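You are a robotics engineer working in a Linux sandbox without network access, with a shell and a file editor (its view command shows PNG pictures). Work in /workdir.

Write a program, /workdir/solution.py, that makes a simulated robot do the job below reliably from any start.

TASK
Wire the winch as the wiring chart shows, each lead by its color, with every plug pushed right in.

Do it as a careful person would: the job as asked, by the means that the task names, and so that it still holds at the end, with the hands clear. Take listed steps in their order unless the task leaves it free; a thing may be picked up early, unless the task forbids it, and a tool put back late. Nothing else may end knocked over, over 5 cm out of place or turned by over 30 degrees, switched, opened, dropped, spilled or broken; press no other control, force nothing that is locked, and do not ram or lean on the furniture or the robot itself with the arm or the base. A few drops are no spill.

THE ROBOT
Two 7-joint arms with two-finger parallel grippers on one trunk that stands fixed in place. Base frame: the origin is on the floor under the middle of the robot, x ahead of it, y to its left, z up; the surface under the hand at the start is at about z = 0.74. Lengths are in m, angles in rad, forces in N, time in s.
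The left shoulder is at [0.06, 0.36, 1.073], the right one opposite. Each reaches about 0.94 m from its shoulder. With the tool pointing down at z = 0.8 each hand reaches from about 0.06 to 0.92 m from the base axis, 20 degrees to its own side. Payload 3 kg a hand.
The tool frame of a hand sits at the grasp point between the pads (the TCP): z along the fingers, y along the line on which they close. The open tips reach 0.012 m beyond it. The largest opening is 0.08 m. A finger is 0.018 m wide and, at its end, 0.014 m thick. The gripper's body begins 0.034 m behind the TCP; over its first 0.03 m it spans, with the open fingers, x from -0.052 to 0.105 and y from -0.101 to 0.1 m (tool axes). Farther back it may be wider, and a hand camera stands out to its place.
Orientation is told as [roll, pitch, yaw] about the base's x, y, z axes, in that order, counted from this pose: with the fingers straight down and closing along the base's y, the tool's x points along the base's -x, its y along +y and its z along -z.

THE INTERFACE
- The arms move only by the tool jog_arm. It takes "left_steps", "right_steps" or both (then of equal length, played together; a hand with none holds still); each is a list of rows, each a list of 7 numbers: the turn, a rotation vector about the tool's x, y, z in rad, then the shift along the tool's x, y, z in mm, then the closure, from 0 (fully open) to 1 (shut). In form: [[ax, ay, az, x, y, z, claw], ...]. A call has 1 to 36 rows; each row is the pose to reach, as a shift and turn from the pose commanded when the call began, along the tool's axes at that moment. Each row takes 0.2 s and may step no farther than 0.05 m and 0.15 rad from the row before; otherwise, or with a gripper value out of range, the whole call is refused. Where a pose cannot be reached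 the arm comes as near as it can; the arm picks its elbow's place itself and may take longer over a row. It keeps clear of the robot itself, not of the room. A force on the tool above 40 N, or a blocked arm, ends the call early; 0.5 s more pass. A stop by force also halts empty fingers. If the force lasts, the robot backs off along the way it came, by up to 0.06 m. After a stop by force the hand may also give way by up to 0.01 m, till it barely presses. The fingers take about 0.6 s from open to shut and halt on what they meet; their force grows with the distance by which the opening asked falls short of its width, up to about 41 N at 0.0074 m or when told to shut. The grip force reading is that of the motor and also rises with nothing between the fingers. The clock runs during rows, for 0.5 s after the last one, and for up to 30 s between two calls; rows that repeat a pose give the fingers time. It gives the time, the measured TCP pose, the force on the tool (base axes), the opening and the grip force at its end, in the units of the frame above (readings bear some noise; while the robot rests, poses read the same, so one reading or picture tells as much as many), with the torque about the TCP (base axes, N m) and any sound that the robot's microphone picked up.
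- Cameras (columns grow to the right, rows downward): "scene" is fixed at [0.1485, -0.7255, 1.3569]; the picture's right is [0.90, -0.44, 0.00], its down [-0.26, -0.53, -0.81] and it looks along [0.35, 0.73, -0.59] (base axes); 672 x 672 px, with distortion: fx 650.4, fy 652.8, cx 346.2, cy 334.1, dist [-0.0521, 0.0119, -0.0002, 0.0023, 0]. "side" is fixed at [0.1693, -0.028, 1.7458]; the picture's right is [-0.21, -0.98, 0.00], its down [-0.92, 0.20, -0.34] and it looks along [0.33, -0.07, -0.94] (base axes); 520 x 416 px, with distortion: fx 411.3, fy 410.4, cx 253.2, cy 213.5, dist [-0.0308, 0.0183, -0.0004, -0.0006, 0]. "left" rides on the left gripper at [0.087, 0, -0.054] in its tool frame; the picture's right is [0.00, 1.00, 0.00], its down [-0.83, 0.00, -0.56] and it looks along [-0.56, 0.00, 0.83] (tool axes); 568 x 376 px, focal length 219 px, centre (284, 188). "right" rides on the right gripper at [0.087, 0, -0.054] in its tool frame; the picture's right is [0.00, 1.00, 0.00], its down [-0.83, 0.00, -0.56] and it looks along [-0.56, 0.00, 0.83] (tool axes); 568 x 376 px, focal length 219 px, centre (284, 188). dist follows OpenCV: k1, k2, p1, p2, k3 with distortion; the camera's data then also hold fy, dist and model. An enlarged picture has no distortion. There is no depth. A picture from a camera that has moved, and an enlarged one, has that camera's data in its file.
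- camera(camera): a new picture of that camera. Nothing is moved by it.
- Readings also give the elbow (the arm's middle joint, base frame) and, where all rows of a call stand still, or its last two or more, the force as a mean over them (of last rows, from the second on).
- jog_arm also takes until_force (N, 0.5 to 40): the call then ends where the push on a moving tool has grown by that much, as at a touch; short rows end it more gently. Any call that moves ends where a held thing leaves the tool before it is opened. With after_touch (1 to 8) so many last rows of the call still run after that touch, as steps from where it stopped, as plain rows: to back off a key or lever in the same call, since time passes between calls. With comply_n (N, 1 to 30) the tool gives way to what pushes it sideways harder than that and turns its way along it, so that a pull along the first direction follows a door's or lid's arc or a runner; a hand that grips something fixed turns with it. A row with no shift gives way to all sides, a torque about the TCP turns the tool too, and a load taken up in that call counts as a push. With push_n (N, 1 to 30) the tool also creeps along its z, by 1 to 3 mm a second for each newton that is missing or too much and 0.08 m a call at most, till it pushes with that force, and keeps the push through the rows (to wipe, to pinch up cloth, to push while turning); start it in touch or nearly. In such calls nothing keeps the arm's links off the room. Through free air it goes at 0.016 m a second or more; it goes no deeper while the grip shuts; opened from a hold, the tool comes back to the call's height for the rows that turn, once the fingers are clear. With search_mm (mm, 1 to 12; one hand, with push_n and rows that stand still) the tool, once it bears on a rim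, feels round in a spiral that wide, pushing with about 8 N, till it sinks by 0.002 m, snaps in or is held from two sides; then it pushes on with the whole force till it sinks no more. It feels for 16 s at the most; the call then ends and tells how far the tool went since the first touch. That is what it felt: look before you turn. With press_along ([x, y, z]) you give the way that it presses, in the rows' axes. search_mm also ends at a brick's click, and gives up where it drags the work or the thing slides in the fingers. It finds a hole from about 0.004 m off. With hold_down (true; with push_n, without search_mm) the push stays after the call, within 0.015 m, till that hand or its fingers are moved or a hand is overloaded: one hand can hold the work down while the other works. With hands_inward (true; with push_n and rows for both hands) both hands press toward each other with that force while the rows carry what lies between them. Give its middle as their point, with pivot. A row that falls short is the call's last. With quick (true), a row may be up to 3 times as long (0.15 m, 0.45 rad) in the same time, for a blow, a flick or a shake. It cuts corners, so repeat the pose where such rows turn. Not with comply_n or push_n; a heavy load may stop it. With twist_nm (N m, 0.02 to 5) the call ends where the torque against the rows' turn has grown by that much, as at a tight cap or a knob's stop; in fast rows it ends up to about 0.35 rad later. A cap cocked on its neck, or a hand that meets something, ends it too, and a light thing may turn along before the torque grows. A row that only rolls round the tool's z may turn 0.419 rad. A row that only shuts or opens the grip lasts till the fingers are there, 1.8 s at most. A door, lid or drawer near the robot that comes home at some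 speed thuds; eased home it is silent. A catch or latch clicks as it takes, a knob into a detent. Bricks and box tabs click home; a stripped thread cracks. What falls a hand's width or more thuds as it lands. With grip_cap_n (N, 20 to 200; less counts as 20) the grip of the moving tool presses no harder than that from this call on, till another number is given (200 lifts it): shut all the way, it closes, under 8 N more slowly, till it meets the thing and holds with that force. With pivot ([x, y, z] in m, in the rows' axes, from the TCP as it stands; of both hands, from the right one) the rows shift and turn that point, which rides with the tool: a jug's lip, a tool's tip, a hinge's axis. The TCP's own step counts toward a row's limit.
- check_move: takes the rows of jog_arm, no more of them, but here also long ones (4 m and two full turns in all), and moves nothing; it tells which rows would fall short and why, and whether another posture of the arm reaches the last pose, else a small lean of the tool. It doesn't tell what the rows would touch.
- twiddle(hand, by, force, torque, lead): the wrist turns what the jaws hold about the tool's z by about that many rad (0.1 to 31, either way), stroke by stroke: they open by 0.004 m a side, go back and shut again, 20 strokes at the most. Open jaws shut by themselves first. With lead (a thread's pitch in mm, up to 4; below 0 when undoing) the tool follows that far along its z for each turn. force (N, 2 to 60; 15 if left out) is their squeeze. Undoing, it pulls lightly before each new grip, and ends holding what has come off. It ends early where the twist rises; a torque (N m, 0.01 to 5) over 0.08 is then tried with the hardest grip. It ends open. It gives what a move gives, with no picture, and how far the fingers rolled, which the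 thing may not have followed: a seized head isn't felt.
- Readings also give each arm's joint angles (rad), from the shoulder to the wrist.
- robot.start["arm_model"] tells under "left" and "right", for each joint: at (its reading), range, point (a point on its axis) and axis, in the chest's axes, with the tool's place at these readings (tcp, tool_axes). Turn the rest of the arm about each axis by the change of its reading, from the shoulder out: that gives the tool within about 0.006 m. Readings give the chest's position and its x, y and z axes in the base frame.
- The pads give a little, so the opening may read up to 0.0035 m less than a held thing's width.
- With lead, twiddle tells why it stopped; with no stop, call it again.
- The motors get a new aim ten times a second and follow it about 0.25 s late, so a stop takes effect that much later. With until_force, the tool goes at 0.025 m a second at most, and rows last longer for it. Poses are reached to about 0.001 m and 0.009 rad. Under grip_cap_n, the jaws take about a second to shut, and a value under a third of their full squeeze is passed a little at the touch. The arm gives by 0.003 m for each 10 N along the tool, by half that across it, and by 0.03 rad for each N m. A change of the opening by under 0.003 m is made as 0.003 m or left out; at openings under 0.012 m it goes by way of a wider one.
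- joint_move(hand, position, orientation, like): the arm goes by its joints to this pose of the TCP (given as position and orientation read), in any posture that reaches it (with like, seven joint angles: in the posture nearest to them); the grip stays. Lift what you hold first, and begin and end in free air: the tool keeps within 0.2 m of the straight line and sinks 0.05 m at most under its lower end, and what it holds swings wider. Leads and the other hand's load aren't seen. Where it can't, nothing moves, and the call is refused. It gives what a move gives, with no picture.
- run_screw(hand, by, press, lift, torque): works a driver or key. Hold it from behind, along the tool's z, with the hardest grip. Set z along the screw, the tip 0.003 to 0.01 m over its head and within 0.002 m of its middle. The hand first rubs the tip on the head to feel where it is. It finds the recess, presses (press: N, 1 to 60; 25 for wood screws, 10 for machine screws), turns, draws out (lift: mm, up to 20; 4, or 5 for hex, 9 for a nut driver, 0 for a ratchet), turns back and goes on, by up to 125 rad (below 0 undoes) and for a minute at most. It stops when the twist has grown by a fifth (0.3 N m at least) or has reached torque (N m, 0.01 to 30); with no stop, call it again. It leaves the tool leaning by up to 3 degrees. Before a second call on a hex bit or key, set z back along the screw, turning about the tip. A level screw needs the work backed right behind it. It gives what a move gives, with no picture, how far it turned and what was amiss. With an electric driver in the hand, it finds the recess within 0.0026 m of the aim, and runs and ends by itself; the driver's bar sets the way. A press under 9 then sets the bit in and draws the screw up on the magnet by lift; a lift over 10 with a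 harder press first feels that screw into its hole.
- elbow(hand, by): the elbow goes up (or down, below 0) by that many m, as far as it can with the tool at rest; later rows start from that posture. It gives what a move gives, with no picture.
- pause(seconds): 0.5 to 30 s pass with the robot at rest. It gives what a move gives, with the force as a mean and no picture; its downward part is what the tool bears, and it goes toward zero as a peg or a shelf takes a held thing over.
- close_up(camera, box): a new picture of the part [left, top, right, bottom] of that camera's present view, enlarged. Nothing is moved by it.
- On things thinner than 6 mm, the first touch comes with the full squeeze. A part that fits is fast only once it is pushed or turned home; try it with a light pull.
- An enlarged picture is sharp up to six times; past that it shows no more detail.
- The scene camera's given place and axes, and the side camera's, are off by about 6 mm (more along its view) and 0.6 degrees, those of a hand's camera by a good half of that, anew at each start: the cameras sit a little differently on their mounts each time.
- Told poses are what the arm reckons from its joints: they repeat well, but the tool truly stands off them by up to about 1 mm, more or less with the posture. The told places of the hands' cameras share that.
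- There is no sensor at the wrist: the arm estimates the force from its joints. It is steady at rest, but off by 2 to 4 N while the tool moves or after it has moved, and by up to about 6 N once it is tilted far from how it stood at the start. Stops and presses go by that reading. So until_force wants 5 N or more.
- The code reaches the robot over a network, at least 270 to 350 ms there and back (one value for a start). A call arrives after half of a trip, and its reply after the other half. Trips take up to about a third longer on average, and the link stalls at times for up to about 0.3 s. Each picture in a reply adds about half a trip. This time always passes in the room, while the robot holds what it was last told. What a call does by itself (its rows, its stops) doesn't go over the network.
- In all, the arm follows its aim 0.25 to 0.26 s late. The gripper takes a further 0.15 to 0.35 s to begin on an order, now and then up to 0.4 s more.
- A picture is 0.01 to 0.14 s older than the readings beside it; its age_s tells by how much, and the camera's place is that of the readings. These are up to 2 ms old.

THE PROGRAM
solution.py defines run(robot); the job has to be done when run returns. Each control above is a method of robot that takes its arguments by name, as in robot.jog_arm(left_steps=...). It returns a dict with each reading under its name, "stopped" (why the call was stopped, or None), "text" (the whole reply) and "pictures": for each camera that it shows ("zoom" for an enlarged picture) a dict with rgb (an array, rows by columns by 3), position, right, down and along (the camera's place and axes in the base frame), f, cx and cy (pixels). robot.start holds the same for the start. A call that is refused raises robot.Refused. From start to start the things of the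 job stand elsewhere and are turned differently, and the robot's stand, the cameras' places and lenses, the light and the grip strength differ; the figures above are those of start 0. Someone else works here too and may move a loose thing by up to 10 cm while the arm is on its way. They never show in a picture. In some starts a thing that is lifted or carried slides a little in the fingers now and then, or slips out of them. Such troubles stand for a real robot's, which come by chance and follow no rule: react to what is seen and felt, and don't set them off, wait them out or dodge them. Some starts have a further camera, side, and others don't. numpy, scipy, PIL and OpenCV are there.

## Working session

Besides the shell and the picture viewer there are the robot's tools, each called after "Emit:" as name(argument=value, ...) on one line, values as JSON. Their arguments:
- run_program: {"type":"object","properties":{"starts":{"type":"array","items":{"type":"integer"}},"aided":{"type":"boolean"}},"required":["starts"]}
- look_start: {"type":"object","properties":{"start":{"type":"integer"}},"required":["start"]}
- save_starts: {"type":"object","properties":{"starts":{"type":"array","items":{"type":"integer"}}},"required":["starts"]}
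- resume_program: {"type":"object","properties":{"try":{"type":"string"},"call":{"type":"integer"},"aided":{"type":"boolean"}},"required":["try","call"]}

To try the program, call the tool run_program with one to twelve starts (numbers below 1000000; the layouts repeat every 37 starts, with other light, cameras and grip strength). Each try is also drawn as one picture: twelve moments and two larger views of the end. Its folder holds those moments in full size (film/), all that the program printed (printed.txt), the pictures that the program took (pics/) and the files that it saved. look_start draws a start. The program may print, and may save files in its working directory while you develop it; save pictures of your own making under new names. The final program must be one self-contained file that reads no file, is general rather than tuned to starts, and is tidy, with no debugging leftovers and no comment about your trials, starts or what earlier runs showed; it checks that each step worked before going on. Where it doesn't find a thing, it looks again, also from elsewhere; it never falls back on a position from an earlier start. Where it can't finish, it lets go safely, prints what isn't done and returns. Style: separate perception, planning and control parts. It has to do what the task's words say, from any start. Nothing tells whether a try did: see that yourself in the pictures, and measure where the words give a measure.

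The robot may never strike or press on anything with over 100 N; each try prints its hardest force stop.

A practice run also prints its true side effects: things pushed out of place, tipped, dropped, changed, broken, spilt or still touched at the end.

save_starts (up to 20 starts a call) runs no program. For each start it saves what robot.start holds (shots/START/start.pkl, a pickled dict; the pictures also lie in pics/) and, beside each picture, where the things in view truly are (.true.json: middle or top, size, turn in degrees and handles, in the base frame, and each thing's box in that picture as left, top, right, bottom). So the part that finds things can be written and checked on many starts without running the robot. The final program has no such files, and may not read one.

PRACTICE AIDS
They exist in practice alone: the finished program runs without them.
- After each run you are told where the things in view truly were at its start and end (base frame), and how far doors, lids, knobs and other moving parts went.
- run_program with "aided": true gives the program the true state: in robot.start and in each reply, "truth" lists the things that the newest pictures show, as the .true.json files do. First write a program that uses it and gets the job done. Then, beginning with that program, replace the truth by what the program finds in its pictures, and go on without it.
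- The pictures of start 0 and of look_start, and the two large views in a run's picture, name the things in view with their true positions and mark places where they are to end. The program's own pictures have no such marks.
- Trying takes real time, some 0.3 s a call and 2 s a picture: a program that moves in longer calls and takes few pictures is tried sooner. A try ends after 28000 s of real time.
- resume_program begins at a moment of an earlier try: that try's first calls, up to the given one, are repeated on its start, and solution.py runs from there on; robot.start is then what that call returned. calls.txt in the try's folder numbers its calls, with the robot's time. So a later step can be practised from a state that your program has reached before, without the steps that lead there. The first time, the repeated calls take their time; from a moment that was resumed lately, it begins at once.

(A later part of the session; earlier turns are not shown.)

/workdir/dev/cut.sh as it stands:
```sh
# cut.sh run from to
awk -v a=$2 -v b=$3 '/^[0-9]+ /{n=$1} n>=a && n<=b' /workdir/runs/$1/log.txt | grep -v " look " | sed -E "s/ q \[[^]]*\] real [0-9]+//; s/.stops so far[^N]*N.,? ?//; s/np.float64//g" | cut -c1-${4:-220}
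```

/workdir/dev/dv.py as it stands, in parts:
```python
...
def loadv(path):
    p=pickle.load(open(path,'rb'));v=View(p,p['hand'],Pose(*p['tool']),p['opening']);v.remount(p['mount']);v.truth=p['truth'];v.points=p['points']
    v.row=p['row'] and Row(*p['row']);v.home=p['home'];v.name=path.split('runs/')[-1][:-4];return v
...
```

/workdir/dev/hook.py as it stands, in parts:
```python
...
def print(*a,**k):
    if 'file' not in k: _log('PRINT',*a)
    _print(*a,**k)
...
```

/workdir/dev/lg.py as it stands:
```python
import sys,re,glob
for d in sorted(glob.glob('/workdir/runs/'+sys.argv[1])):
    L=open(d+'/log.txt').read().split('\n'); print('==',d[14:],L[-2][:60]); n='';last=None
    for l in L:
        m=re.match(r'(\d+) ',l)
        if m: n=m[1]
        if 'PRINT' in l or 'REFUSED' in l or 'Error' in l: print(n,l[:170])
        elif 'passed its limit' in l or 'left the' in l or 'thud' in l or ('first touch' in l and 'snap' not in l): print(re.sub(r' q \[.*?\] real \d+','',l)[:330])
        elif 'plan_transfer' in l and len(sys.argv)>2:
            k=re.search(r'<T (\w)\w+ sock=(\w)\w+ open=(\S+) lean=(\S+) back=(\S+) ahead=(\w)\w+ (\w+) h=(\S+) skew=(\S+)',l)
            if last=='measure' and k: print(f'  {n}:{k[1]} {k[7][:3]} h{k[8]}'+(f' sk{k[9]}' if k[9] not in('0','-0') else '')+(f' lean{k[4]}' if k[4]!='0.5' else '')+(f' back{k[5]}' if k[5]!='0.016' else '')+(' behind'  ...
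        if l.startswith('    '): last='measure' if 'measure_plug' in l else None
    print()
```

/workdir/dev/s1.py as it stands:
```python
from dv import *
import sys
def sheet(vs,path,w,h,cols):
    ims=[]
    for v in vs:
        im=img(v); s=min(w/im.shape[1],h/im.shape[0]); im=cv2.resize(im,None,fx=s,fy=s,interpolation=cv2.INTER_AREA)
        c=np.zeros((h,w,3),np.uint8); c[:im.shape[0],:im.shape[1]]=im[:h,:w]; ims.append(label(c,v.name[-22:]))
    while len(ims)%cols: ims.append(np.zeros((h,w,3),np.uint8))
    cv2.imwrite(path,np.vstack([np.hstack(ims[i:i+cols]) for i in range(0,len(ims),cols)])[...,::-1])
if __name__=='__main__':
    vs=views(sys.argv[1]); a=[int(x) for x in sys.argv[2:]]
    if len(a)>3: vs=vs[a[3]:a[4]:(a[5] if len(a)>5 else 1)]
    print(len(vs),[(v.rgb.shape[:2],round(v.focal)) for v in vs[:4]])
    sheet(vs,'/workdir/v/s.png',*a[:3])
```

```bash
cd /workdir/dev; python lg.py '013*' v | cut -c1-900 | grep -v "no loose\|no hand" | head -50; sh cut.sh 013_start109 134 175 200 | grep -v "^[0-9]* jm" | head -30
```

```text
== 013_start107 real total 933
  28:l yel h-8 relay;  45:l blu h-28 back0.021 relay;  62:l gre h22;  79:l gre h-54 lean0.6048709356077291 back0.021;  95:l bla h-90 sk43 back0.025750000000000002;  112:l bla h-122 sk-29 back0.0225;  136:r red h-12;  154:l red h-66;  171:l blu h-25 relay;  192:r blu h5 relay;  207:l yel h-2;  232:r yel h-74;  249:r blu h40;  266:r blu h-74;271 jm r t 555.8 [0.5851, -0.1943, 0.8184] [0.008, 0.497, 2.392] w 0.0 F [-0.2, 0.1, -1.9] ['stopped (right hand): the held thing left the tool; the commanded pose is now the measured']
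271 PRINT Trying again: the right hand was stopped: stopped (right hand): the held thing left the tool; the commanded pose is now the measured one.
  277:r blu h-61;315 PRINT All plugs are home.

== 013_start109 real total 1207
  191:l blu h-4 lean0.5554413079938629 relay;  211:r blu h-22 relay;  226:l yel h-1;  250:r yel h-73;  267:r blu h36;  284:r blu h-73;334 334 REFUSED a call was refused: it found no way there; nothing moved
336 336 REFUSED a call was refused: it found no way there; nothing moved
361 361 REFUSED a call was refused: it found no way there; nothing moved
363 363 REFUSED a call was refused: it found no way there; nothing moved
386 386 REFUSED a call was refused: it found no way there; nothing moved
388 388 REFUSED a call was refused: it found no way there; nothing moved
412 412 REFUSED a call was refused: it found no way there; nothing moved
414 414 REFUSED a call was refused: it found no way there; nothing moved
442 442 REFUSED a call was refused: it found no way there; nothing moved
444 444 REFUSED a call was refused: it found no way there; nothing moved
468 468 REFUSED a call was refused: it found no way there; nothing moved
470 470 REFUSED a call was refused: it found no way there; nothing moved
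478 PRINT Not done: red in socket 2 from the left.

== 013_start75 real total 949
  29:l yel h15 relay;  45:l blu h-16 relay;  62:l gre h6;  79:l gre h-76 sk29 back0.0225;  95:l bla h19;  111:l bla h-42;  129:l red h-90 sk14 back0.01925;  147:l red h-106 sk29 back0.0225;  164:l blu h-25 relay;166 jog16 l t 339.6 [0.6192, 0.5171, 0.7555] [0.0, 0.501, 2.71] w 0.0312 F [1.0, -1.0, 0.1] ['stops so far: 1, the hardest at 40 N', 'stopped in row 16 (left hand): the force on the tool passed its limit at 40 N (the reading']
168 jog4 l t 342.8 [0.6185, 0.5167, 0.8154] [0.0, 0.501, 2.708] w 0.0 F [-0.7, -1.0, 1.5] ['stops so far: 1, the hardest at 40 N', 'stopped in row 4 (left hand): the held thing left the tool; the commanded pose is now the ']
168 PRINT Trying again: the left hand fell short: stopped in row 4 (left hand): the held thing left the tool; the commanded pose is now the measured one.
  174:l blu h-20 relay;178 jog4 l t 363.2 [0.6201, 0.5262, 0.8148] [-0.002, 0.501, 2.789] w 0.0 F [1.3, -0.8, 1.0] ['stops so far: 1, the hardest at 40 N', 'stopped in row 4 (left hand): the held thing left the tool; the commanded pose is now the ']
178 PRINT Trying again: the left hand fell short: stopped in row 4 (left hand): the held thing left the tool; the commanded pose is now the measured one.
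  184:l blu h-16 lean0.65 relay;  205:r blu h5 relay;  220:l yel h-4;225 jm l t 458.8 [0.6497, 0.7441, 0.9549] [-0.002, 0.511, 3.107] w 0.0 F [-0.8, -1.6, 2.8] ['heard: thud', 'stops so far: 1, the hardest at 40 N', 'stopped (left hand): the held thing left the tool; the commanded pose is now the measured ']
225 PRINT Trying again: the left hand was stopped: stopped (left hand): the held thing left the tool; the commanded pose is now the measured one.
  231:l yel h-14;  257:r yel h-60;  273:r blu h41;  290:r blu h-73;329 PRINT All plugs are home.

== 013_start81 real total 862
  28:l yel h1 back0.021 relay;  45:l blu h-2 relay;  62:l gre h-9;  80:l gre h-73;  100:r bla h24;  116:r bla h-59;  134:r red h-34;  152:l red h-67;154 jog16 l t 310.1 [0.5358, -0.1378, 0.7551] [0.0, 0.501, 1.963] w 0.0311 F [0.3, -0.4, 2.9] ['stops so far: 1, the hardest at 40 N', 'stopped in row 16 (left hand): the force on the tool passed its limit at 40 N (the reading']
  169:l blu h-6 relay;  189:r blu h-26 relay;  204:l yel h-8;  228:r yel h-73;  245:r blu h39;  262:r blu h-73;300 PRINT All plugs are home.

== 013_start95 real total 900
  27:l blu h-5 lean0.65 relay;  44:l yel h36 back0.05 relay;  61:l gre h-30;  79:l gre h-75 sk14 back0.01925;  95:l bla h37;  111:l bla h-59;  131:r red h-43;  150:l red h-83;  167:l blu h-15 relay;  188:r blu h-22 relay;  203:l yel h-16;  228:r yel h-73;  245:r blu h40;  262:r blu h-79;300 PRINT All plugs are home.

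== 013_start96 real total 1251
  27:l yel h8 relay;  44:l blu h-28 lean0.5294093968504298 back0.004 relay;  61:l gre h34;  78:l gre h-59 back0.05 relay;  90:l gre h-34 back0.05 relay;  102:l gre h-30 back0.05 relay;  114:l gre h-31 back0.05 relay;  126:l gre h-52 sk29 lean0.0 back0.0275 behind relay;  143:l gre h-40 lean0.0 back0.05 relay;  155:l gre h-42 back0.065 relay;  167:l bla h-58;  183:l bla h64 lean0.6403161397316777 back0.012;  203:r red h9;  221:l red h-64;223 jog16 l t 470.4 [0.6453, -0.1362, 0.7546] [0.002, 0.501, 2.028] w 0.0312 F [-0.2, 1.1, -0.6] ['stops so far: 1, the hardest at 40 N', 'stopped in row 16 (left hand): the force on the tool passed its limit at 40 N (the reading']
  238:l blu h1 sk14 lean0.5540567462576035 back0.053250000000000006 relay;  259:r blu h18 sk43 back0.01375 relay;  275:l yel h-5;  299:r yel h-80;  316:r blu h35;  333:r blu h-82;  366:l gre h-68;412 PRINT All plugs are home.

    measure_plug 1.2s <red [0.4779, -0.2963, 0.7511] h=-47.7 p=5.0 s=0.67>  TRUE [([0.514, -0.24, 0.747], 182.0, 90), ([0.479, -0.298, 0.75], 131.0, 96)]
    plan_transfer 0.0s <T right sock=True open=0.031 lean=0.5626937471046111 back=0.016 ahead=True red h=-48 skew=0 way=[[0.54, -0.0, 0.82], [0.6, 0.0, 0.79]]> 
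135 jog4 r t 267.2 [0.4675, -0.2843, 0.8083] [-0.007, 0.649, 2.304] w 0.031 F [1.7, -0.2, -0.4] 
136 jog16 r t 271.5 [0.4673, -0.2847, 0.7559] [0.002, 0.653, 2.307] w 0.031 F [-0.3, -0.6, 1.6] ['stopped in row 16 (right hand): the force on the tool changed by as much as was asked; the']
137 jog1 r t 272.9 [0.4673, -0.2847, 0.7559] [0.002, 0.653, 2.307] w 0.0139 F [0.1, -0.4, 0.6] 
138 jog4 r t 274.5 [0.4668, -0.2844, 0.8143] [0.002, 0.651, 2.307] w 0.0139 F [3.5, -0.6, -2.1] 
    measure_held 0.4s <red [0.6156, -0.0014, 0.7847] h=1.2 p=0.7 s=0.77>  TRUE [([0.596, 0.055, 0.755], 237.0, 68), ([0.616, -0.001, 0.783], 181.0, 90)]
143 jog1 r t 281.8 [0.6272, -0.0004, 0.7911] [-0.002, 0.551, -3.138] w 0.0137 F [-0.3, 0.0, -1.6] 
144 jog5 r t 288.3 [0.6682, 0.001, 0.7902] [-0.002, 0.531, 3.136] w 0.0137 F [-0.6, 1.1, -2.3] ['the right tool went since the first touch: [0.0191, 0.001, -0.0002]', 'heard: snap', 'stopped in row 5 
145 jog2 r t 290.6 [0.6683, 0.0019, 0.7904] [-0.002, 0.531, 3.136] w 0.0277 F [-0.3, 0.4, -1.2] 
146 jog3 r t 292.2 [0.5923, 0.0008, 0.8549] [0.0, 0.503, -3.136] w 0.0277 F [0.4, 0.6, -0.4] 
    seating_gap 0.1s -0.0015760729991891333  TRUE [([0.66, 0.061, 0.755], 241.0, 68), ([0.684, 0.0, 0.782], 180.0, 90)]
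    scan_table 0.8s [<red [0.6469, 0.0496, 0.7475] h=-119.9 p=0.0 s=0.34>] 
    plan_transfer 0.6s None 
PRINT Trying again: no hand can take the red plug.
150 jog2 r t 298.2 [0.5179, -0.1604, 0.9701] [-0.005, 0.503, -3.137] w 0.0277 F [1.5, 2.2, -0.6] 
151 jog1 r t 299.2 [0.5179, -0.1604, 0.9701] [-0.005, 0.503, -3.137] w 0.0277 F [1.4, 2.0, -0.7] 
    scan_table 0.8s [<blue [0.5309, 0.3677, 0.7475] h=-19.1 p=0.0 s=1.00>, <blue [0.5527, 0.4768, 0.7475] h=-7.1 p=0.0 s=1.00>, <red [0.6616, 0.0607, 0.7475] h=62.6 p=0.0 s=0.43>] 
    plan_transfer 0.7s None 
PRINT Trying again: no hand can take the red plug.
154 jog2 r t 305.2 [0.5167, 0.1394, 0.9699] [-0.002, 0.501, -3.134] w 0.0277 F [1.3, -1.7, -0.6] 
155 jog1 r t 306.2 [0.5167, 0.1394, 0.9699] [-0.002, 0.501, -3.134] w 0.0277 F [1.4, -1.8, -0.6] 
    scan_table 0.8s [] 
    scan_table 0.8s [<blue [0.531, 0.3684, 0.7475] h=-18.9 p=0.0 s=1.00>, <red [0.6623, 0.0645, 0.7475] h=56.9 p=0.0 s=0.32>] 
    plan_transfer 0.7s None 
PRINT Trying again: no hand can take the red plug.
160 jog2 r t 314.2 [0.5173, 0.0301, 0.9701] [0.0, 0.495, -3.14] w 0.0277 F [1.1, -1.0, 0.1] 
161 jog1 r t 315.2 [0.5173, 0.0301, 0.9701] [0.0, 0.495, -3.14] w 0.0277 F [1.2, -1.1, -0.1] 
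    scan_table 0.8s [<blue [0.5312, 0.3683, 0.7475] h=-18.9 p=0.0 s=1.00>, <red [0.6621, 0.0645, 0.7475] h=58.0 p=0.0 s=0.71>] 
    plan_transfer 0.7s None 
```

```bash
cd /workdir/dev && cat > a_.py <<'E'
from s1 import *
import sys
vs=[]
for a in sys.argv[1:]:
    run,rng=a.split(':'); 
    allv=sorted(glob.glob(f'/workdir/runs/{run}/v*.pkl'),key=lambda f:int(f.split('/v')[-1].split('_')[0]))
    for r in rng.split(','):
        lo,hi=(r.split('-')*2)[:2]
        vs+=[loadv(f) for f in allv if int(lo)<=int(f.split('/v')[-1].split('_')[0])<=int(hi) and (lo==hi or 'inspect' not in f)]
print(len(vs)); sheet(vs[:12],'/workdir/v/s.png',568,376,3)
E
cp a_.py sv.py; python sv.py 013_start109:130-160 013_start96:75-102
```

```text
13
```

View /workdir/v/s.png

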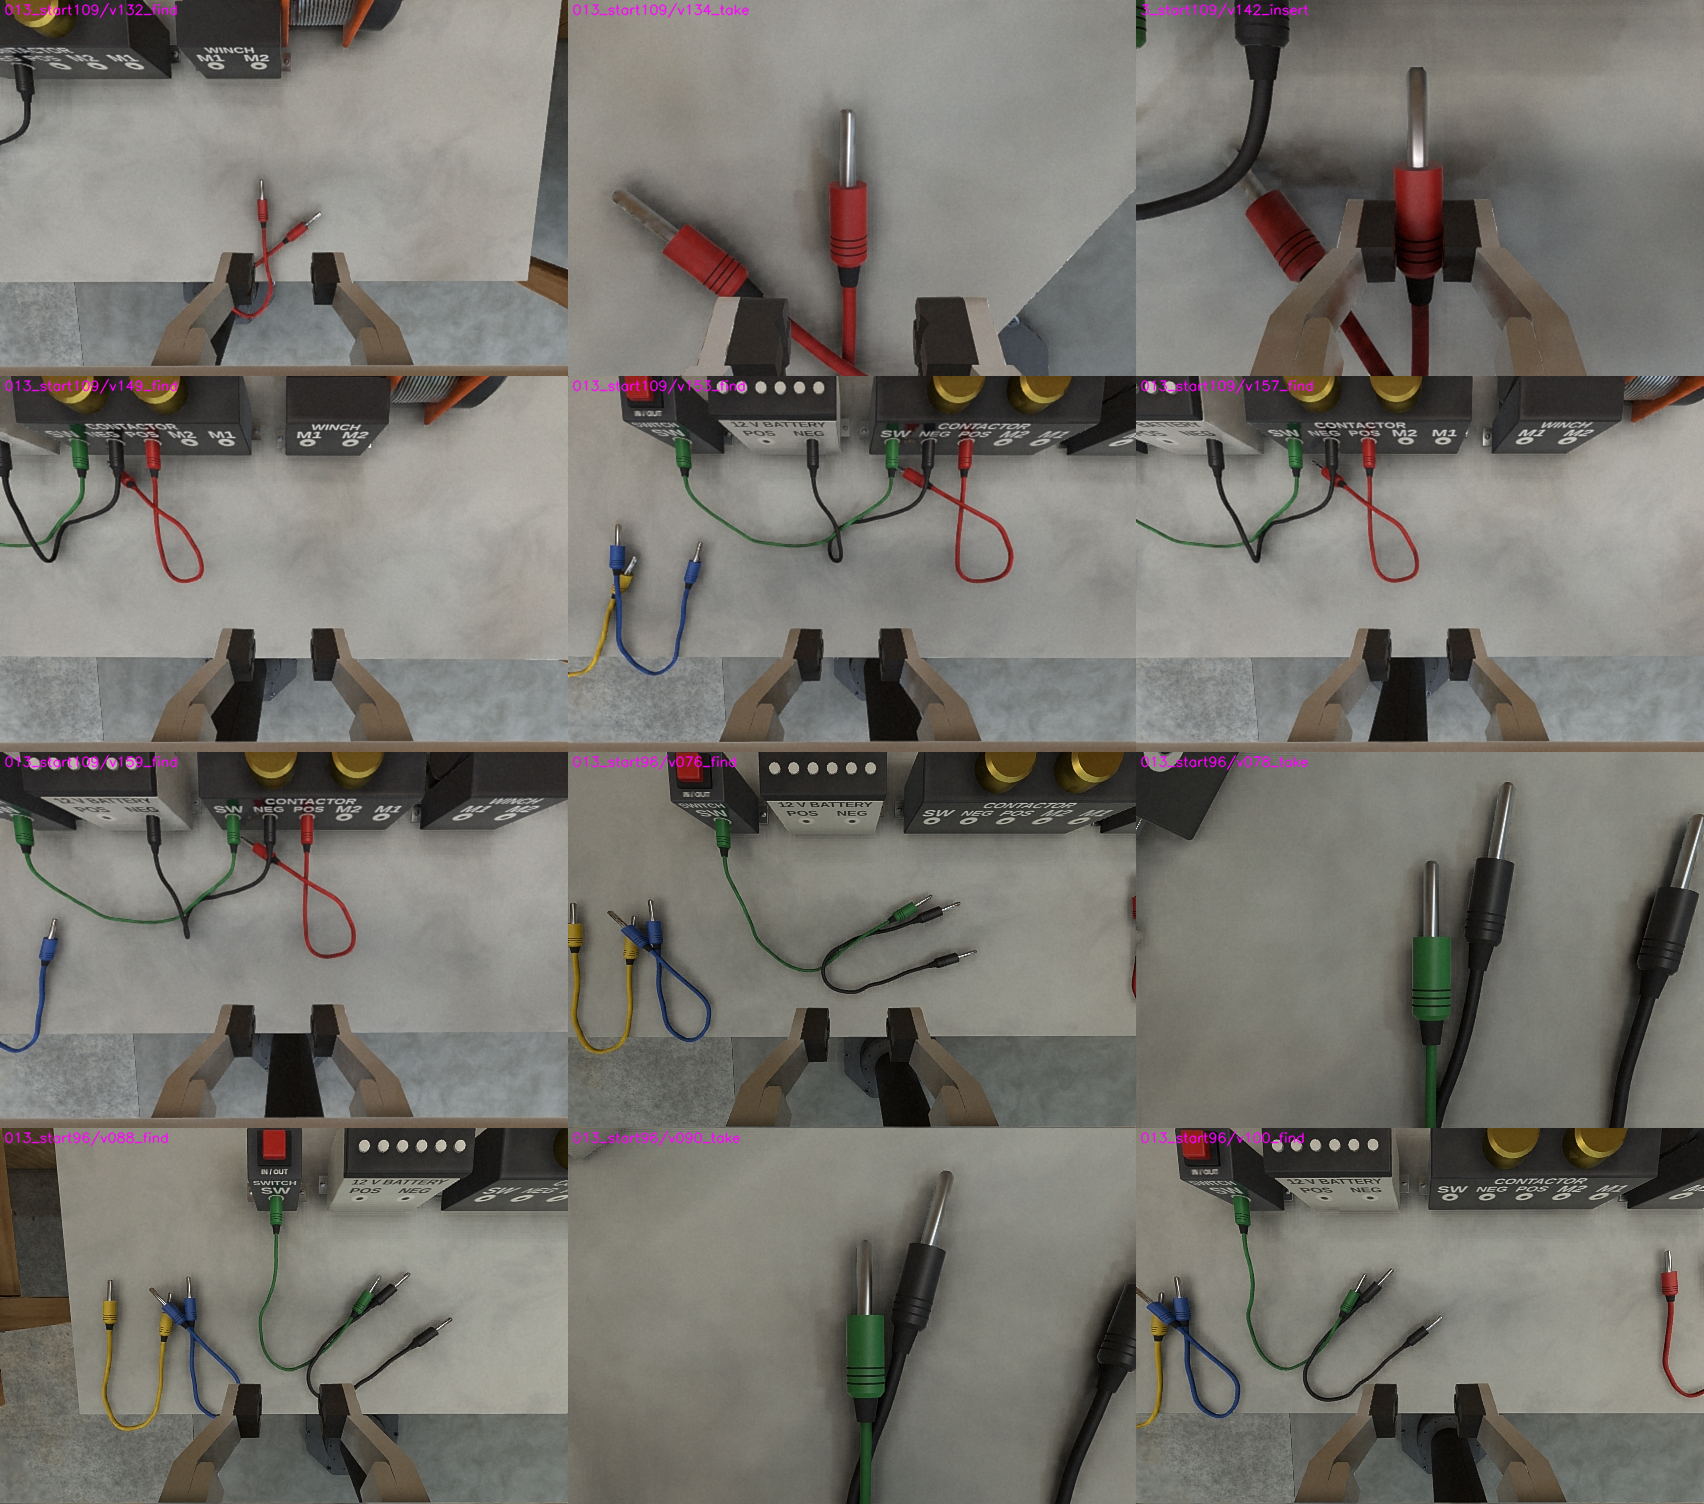

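```bash
cd /workdir/dev && sh cut.sh 013_start75 164 189 190 | grep -v "PRINT\|scan_t" | head -28; sh cut.sh 013_start75 220 226 190| grep -v "PRINT\|scan_t"; sh cut.sh 013_start107 266 272 190| grep -v "PRINT\|scan_t"; python sv.py 013_start75:160-185,215-231 013_start107:264-277
```

```text
    measure_plug 1.2s <blue [0.6336, 0.51, 0.7475] h=-24.9 p=0.0 s=0.67>  TRUE [([0.657, 0.598, 0.747], -15.0, 90), ([0.633, 0.509, 0.747], -25.0, 90)]
    plan_transfer 0.1s <T left sock=False open=0.031 lean=0.5 back=0.016 ahead=True blue h=-25 skew=0 way=[[0.65, 0.51, 1.2], [0.64, -0.17, 1.2], [0.64, -0.17, 0.82]]> 
165 jog4 l t 335.6 [0.6189, 0.5163, 0.8048] [0.0, 0.501, 2.71] w 0.0312 F [0.0, -1.1, 1.3] 
166 jog16 l t 339.6 [0.6192, 0.5171, 0.7555] [0.0, 0.501, 2.71] w 0.0312 F [1.0, -1.0, 0.1] ['stopped in row 16 (left hand): the force on the tool passed its limit at 40 N (the reading']
167 jog1 l t 341.2 [0.6192, 0.517, 0.7556] [0.0, 0.501, 2.71] w 0.014 F [1.1, -1.0, 0.1] []
168 jog4 l t 342.8 [0.6185, 0.5167, 0.8154] [0.0, 0.501, 2.708] w 0.0 F [-0.7, -1.0, 1.5] ['stopped in row 4 (left hand): the held thing left the tool; the commanded pose is now the ']
169 jog2 l t 344.4 [0.6184, 0.5168, 0.8153] [0.0, 0.501, 2.71] w 0.028 F [-0.9, -1.0, 2.3] []
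170 jog1 l t 345.5 [0.6186, 0.5169, 0.8473] [0.0, 0.501, 2.71] w 0.028 F [-1.9, -0.6, 1.4] []
171 jm l t 347.1 [0.6219, 0.6898, 0.9702] [0.005, 0.499, 3.14] w 0.028 F [-0.4, -1.6, 0.0] []
    plan_transfer 0.6s <T left sock=False open=0.031 lean=0.5 back=0.016 ahead=True blue h=-21 skew=0 way=[[0.65, 0.52, 1.2], [0.64, -0.17, 1.2], [0.64, -0.17, 0.82]]> 
173 jm l t 351.4 [0.6203, 0.526, 0.8449] [0.0, 0.501, 2.778] w 0.028 F [0.3, 0.2, 1.3] []
    measure_plug 1.1s <blue [0.6356, 0.5205, 0.7475] h=-20.1 p=0.0 s=0.67>  TRUE [([0.657, 0.598, 0.747], -15.0, 90), ([0.635, 0.519, 0.747], -20.0, 90)]
    plan_transfer 0.0s <T left sock=False open=0.031 lean=0.5 back=0.016 ahead=True blue h=-20 skew=0 way=[[0.65, 0.52, 1.2], [0.64, -0.17, 1.2], [0.64, -0.17, 0.82]]> 
175 jog4 l t 355.5 [0.6198, 0.526, 0.8051] [-0.002, 0.501, 2.789] w 0.0312 F [-0.9, -1.9, 2.1] []
176 jog16 l t 359.8 [0.6208, 0.5264, 0.7557] [-0.002, 0.501, 2.787] w 0.0312 F [0.5, -0.6, 1.3] ['stopped in row 16 (left hand): the force on the tool changed by as much as was asked; the ']
177 jog1 l t 361.4 [0.6208, 0.5265, 0.7557] [-0.002, 0.501, 2.787] w 0.014 F [0.6, -0.2, 0.7] []
178 jog4 l t 363.2 [0.6201, 0.5262, 0.8148] [-0.002, 0.501, 2.789] w 0.0 F [1.3, -0.8, 1.0] ['stopped in row 4 (left hand): the held thing left the tool; the commanded pose is now the ']
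179 jog2 l t 364.9 [0.6202, 0.5263, 0.8146] [-0.002, 0.501, 2.788] w 0.028 F [1.2, -0.8, 1.1] []
180 jog1 l t 366.0 [0.6203, 0.5263, 0.8477] [-0.002, 0.499, 2.789] w 0.028 F [-0.1, -1.7, -0.2] []
181 jm l t 367.8 [0.6213, 0.4789, 0.9698] [0.002, 0.496, -3.14] w 0.028 F [1.3, -3.2, 0.4] []
    plan_transfer 0.5s <T left sock=False open=0.031 lean=0.65 back=0.016 ahead=True blue h=-16 skew=0 way=[[0.65, 0.53, 1.2], [0.64, -0.22, 1.2], [0.64, -0.22, 0.82]]> 
183 jm l t 371.3 [0.6262, 0.5332, 0.8452] [0.0, 0.653, 2.864] w 0.028 F [0.6, -1.9, 1.2] []
    measure_plug 1.2s <blue [0.6403, 0.5286, 0.7475] h=-15.9 p=0.0 s=0.67>  TRUE [([0.658, 0.598, 0.747], -14.0, 90), ([0.64, 0.528, 0.747], -16.0, 90)]
    plan_transfer 0.0s <T left sock=False open=0.031 lean=0.65 back=0.016 ahead=True blue h=-16 skew=0 way=[[0.65, 0.53, 1.2], [0.64, -0.22, 1.2], [0.64, -0.22, 0.82]]> 
185 jog4 l t 374.6 [0.6247, 0.5335, 0.8048] [0.0, 0.653, 2.866] w 0.0312 F [0.9, -1.8, 1.5] []
186 jog16 l t 378.9 [0.6241, 0.5334, 0.7558] [0.0, 0.653, 2.868] w 0.0308 F [-1.2, -1.5, 0.6] ['stopped in row 16 (left hand): the force on the tool changed by as much as was asked; the ']
187 jog1 l t 380.5 [0.6251, 0.5336, 0.7556] [0.0, 0.651, 2.867] w 0.014 F [-1.5, -1.0, -0.5] []
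188 jog4 l t 382.2 [0.6242, 0.5331, 0.8141] [0.0, 0.651, 2.867] w 0.014 F [0.4, 0.4, 0.8] []
    measure_plug 1.0s <yellow [0.6621, 0.7348, 0.7475] h=-3.7 p=0.0 s=0.74>  TRUE [([0.662, 0.734, 0.747], -4.0, 90), ([0.636, 0.629, 0.747], -22.0, 90)]
    plan_transfer 0.0s <T left sock=True open=0.031 lean=0.5 back=0.016 ahead=True yellow h=-4 skew=0 way=[[0.65, 0.73, 1.2], [0.64, -0.01, 1.2], [0.64, -0.01, 0.82], [0.7, 0.06, 0.79]]> 
221 jog4 l t 449.9 [0.6465, 0.736, 0.8055] [0.002, 0.498, 3.079] w 0.0312 F [0.8, -1.6, 0.7] []
222 jog16 l t 454.0 [0.6458, 0.7366, 0.7558] [0.002, 0.498, 3.079] w 0.0312 F [1.5, -2.9, 0.9] ['stopped in row 16 (left hand): the force on the tool changed by as much as was asked; the ']
223 jog1 l t 455.5 [0.6458, 0.7367, 0.7558] [0.002, 0.498, 3.079] w 0.014 F [1.3, -3.0, 0.6] []
224 jog4 l t 457.1 [0.6462, 0.7356, 0.8148] [0.002, 0.498, 3.079] w 0.014 F [0.0, -1.5, 1.1] []
225 jm l t 458.8 [0.6497, 0.7441, 0.9549] [-0.002, 0.511, 3.107] w 0.0 F [-0.8, -1.6, 2.8] ['heard: thud', 'stopped (left hand): the held thing left the tool; the commanded pose is now the m
226 jog2 l t 460.5 [0.6506, 0.7421, 0.9533] [-0.004, 0.51, 3.105] w 0.028 F [0.7, -2.4, 1.4] []
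    measure_plug 1.0s <blue [0.5768, -0.3498, 0.7475] h=-73.8 p=0.0 s=0.68>  TRUE [([0.734, -0.191, 0.782], 0.0, 90), ([0.577, -0.351, 0.747], -74.0, 90)]
    plan_transfer 0.0s <T right sock=True open=0.031 lean=0.5 back=0.016 ahead=True blue h=-74 skew=0 way=[[0.59, 0.0, 0.82], [0.65, 0.0, 0.79]]> 
267 jog4 r t 547.3 [0.5726, -0.3349, 0.8049] [0.0, 0.496, 1.857] w 0.0312 F [0.3, -1.9, -1.5] 
268 jog16 r t 551.3 [0.5728, -0.3338, 0.7552] [0.0, 0.496, 1.857] w 0.0312 F [0.2, -1.6, -1.2] ['stopped in row 16 (right hand): the force on the tool changed by as much as was asked; the']
269 jog1 r t 552.7 [0.5727, -0.3351, 0.7552] [0.0, 0.496, 1.857] w 0.0137 F [0.4, -2.7, -1.8] 
270 jog4 r t 554.3 [0.572, -0.335, 0.815] [0.002, 0.496, 1.857] w 0.0137 F [0.7, -2.0, -1.3] 
271 jm r t 555.8 [0.5851, -0.1943, 0.8184] [0.008, 0.497, 2.392] w 0.0 F [-0.2, 0.1, -1.9] ['stopped (right hand): the held thing left the tool; the commanded pose is now the measured']
272 jog2 r t 557.4 [0.5854, -0.1973, 0.8177] [0.008, 0.497, 2.389] w 0.0281 F [1.7, -1.2, -0.3] 
14
```

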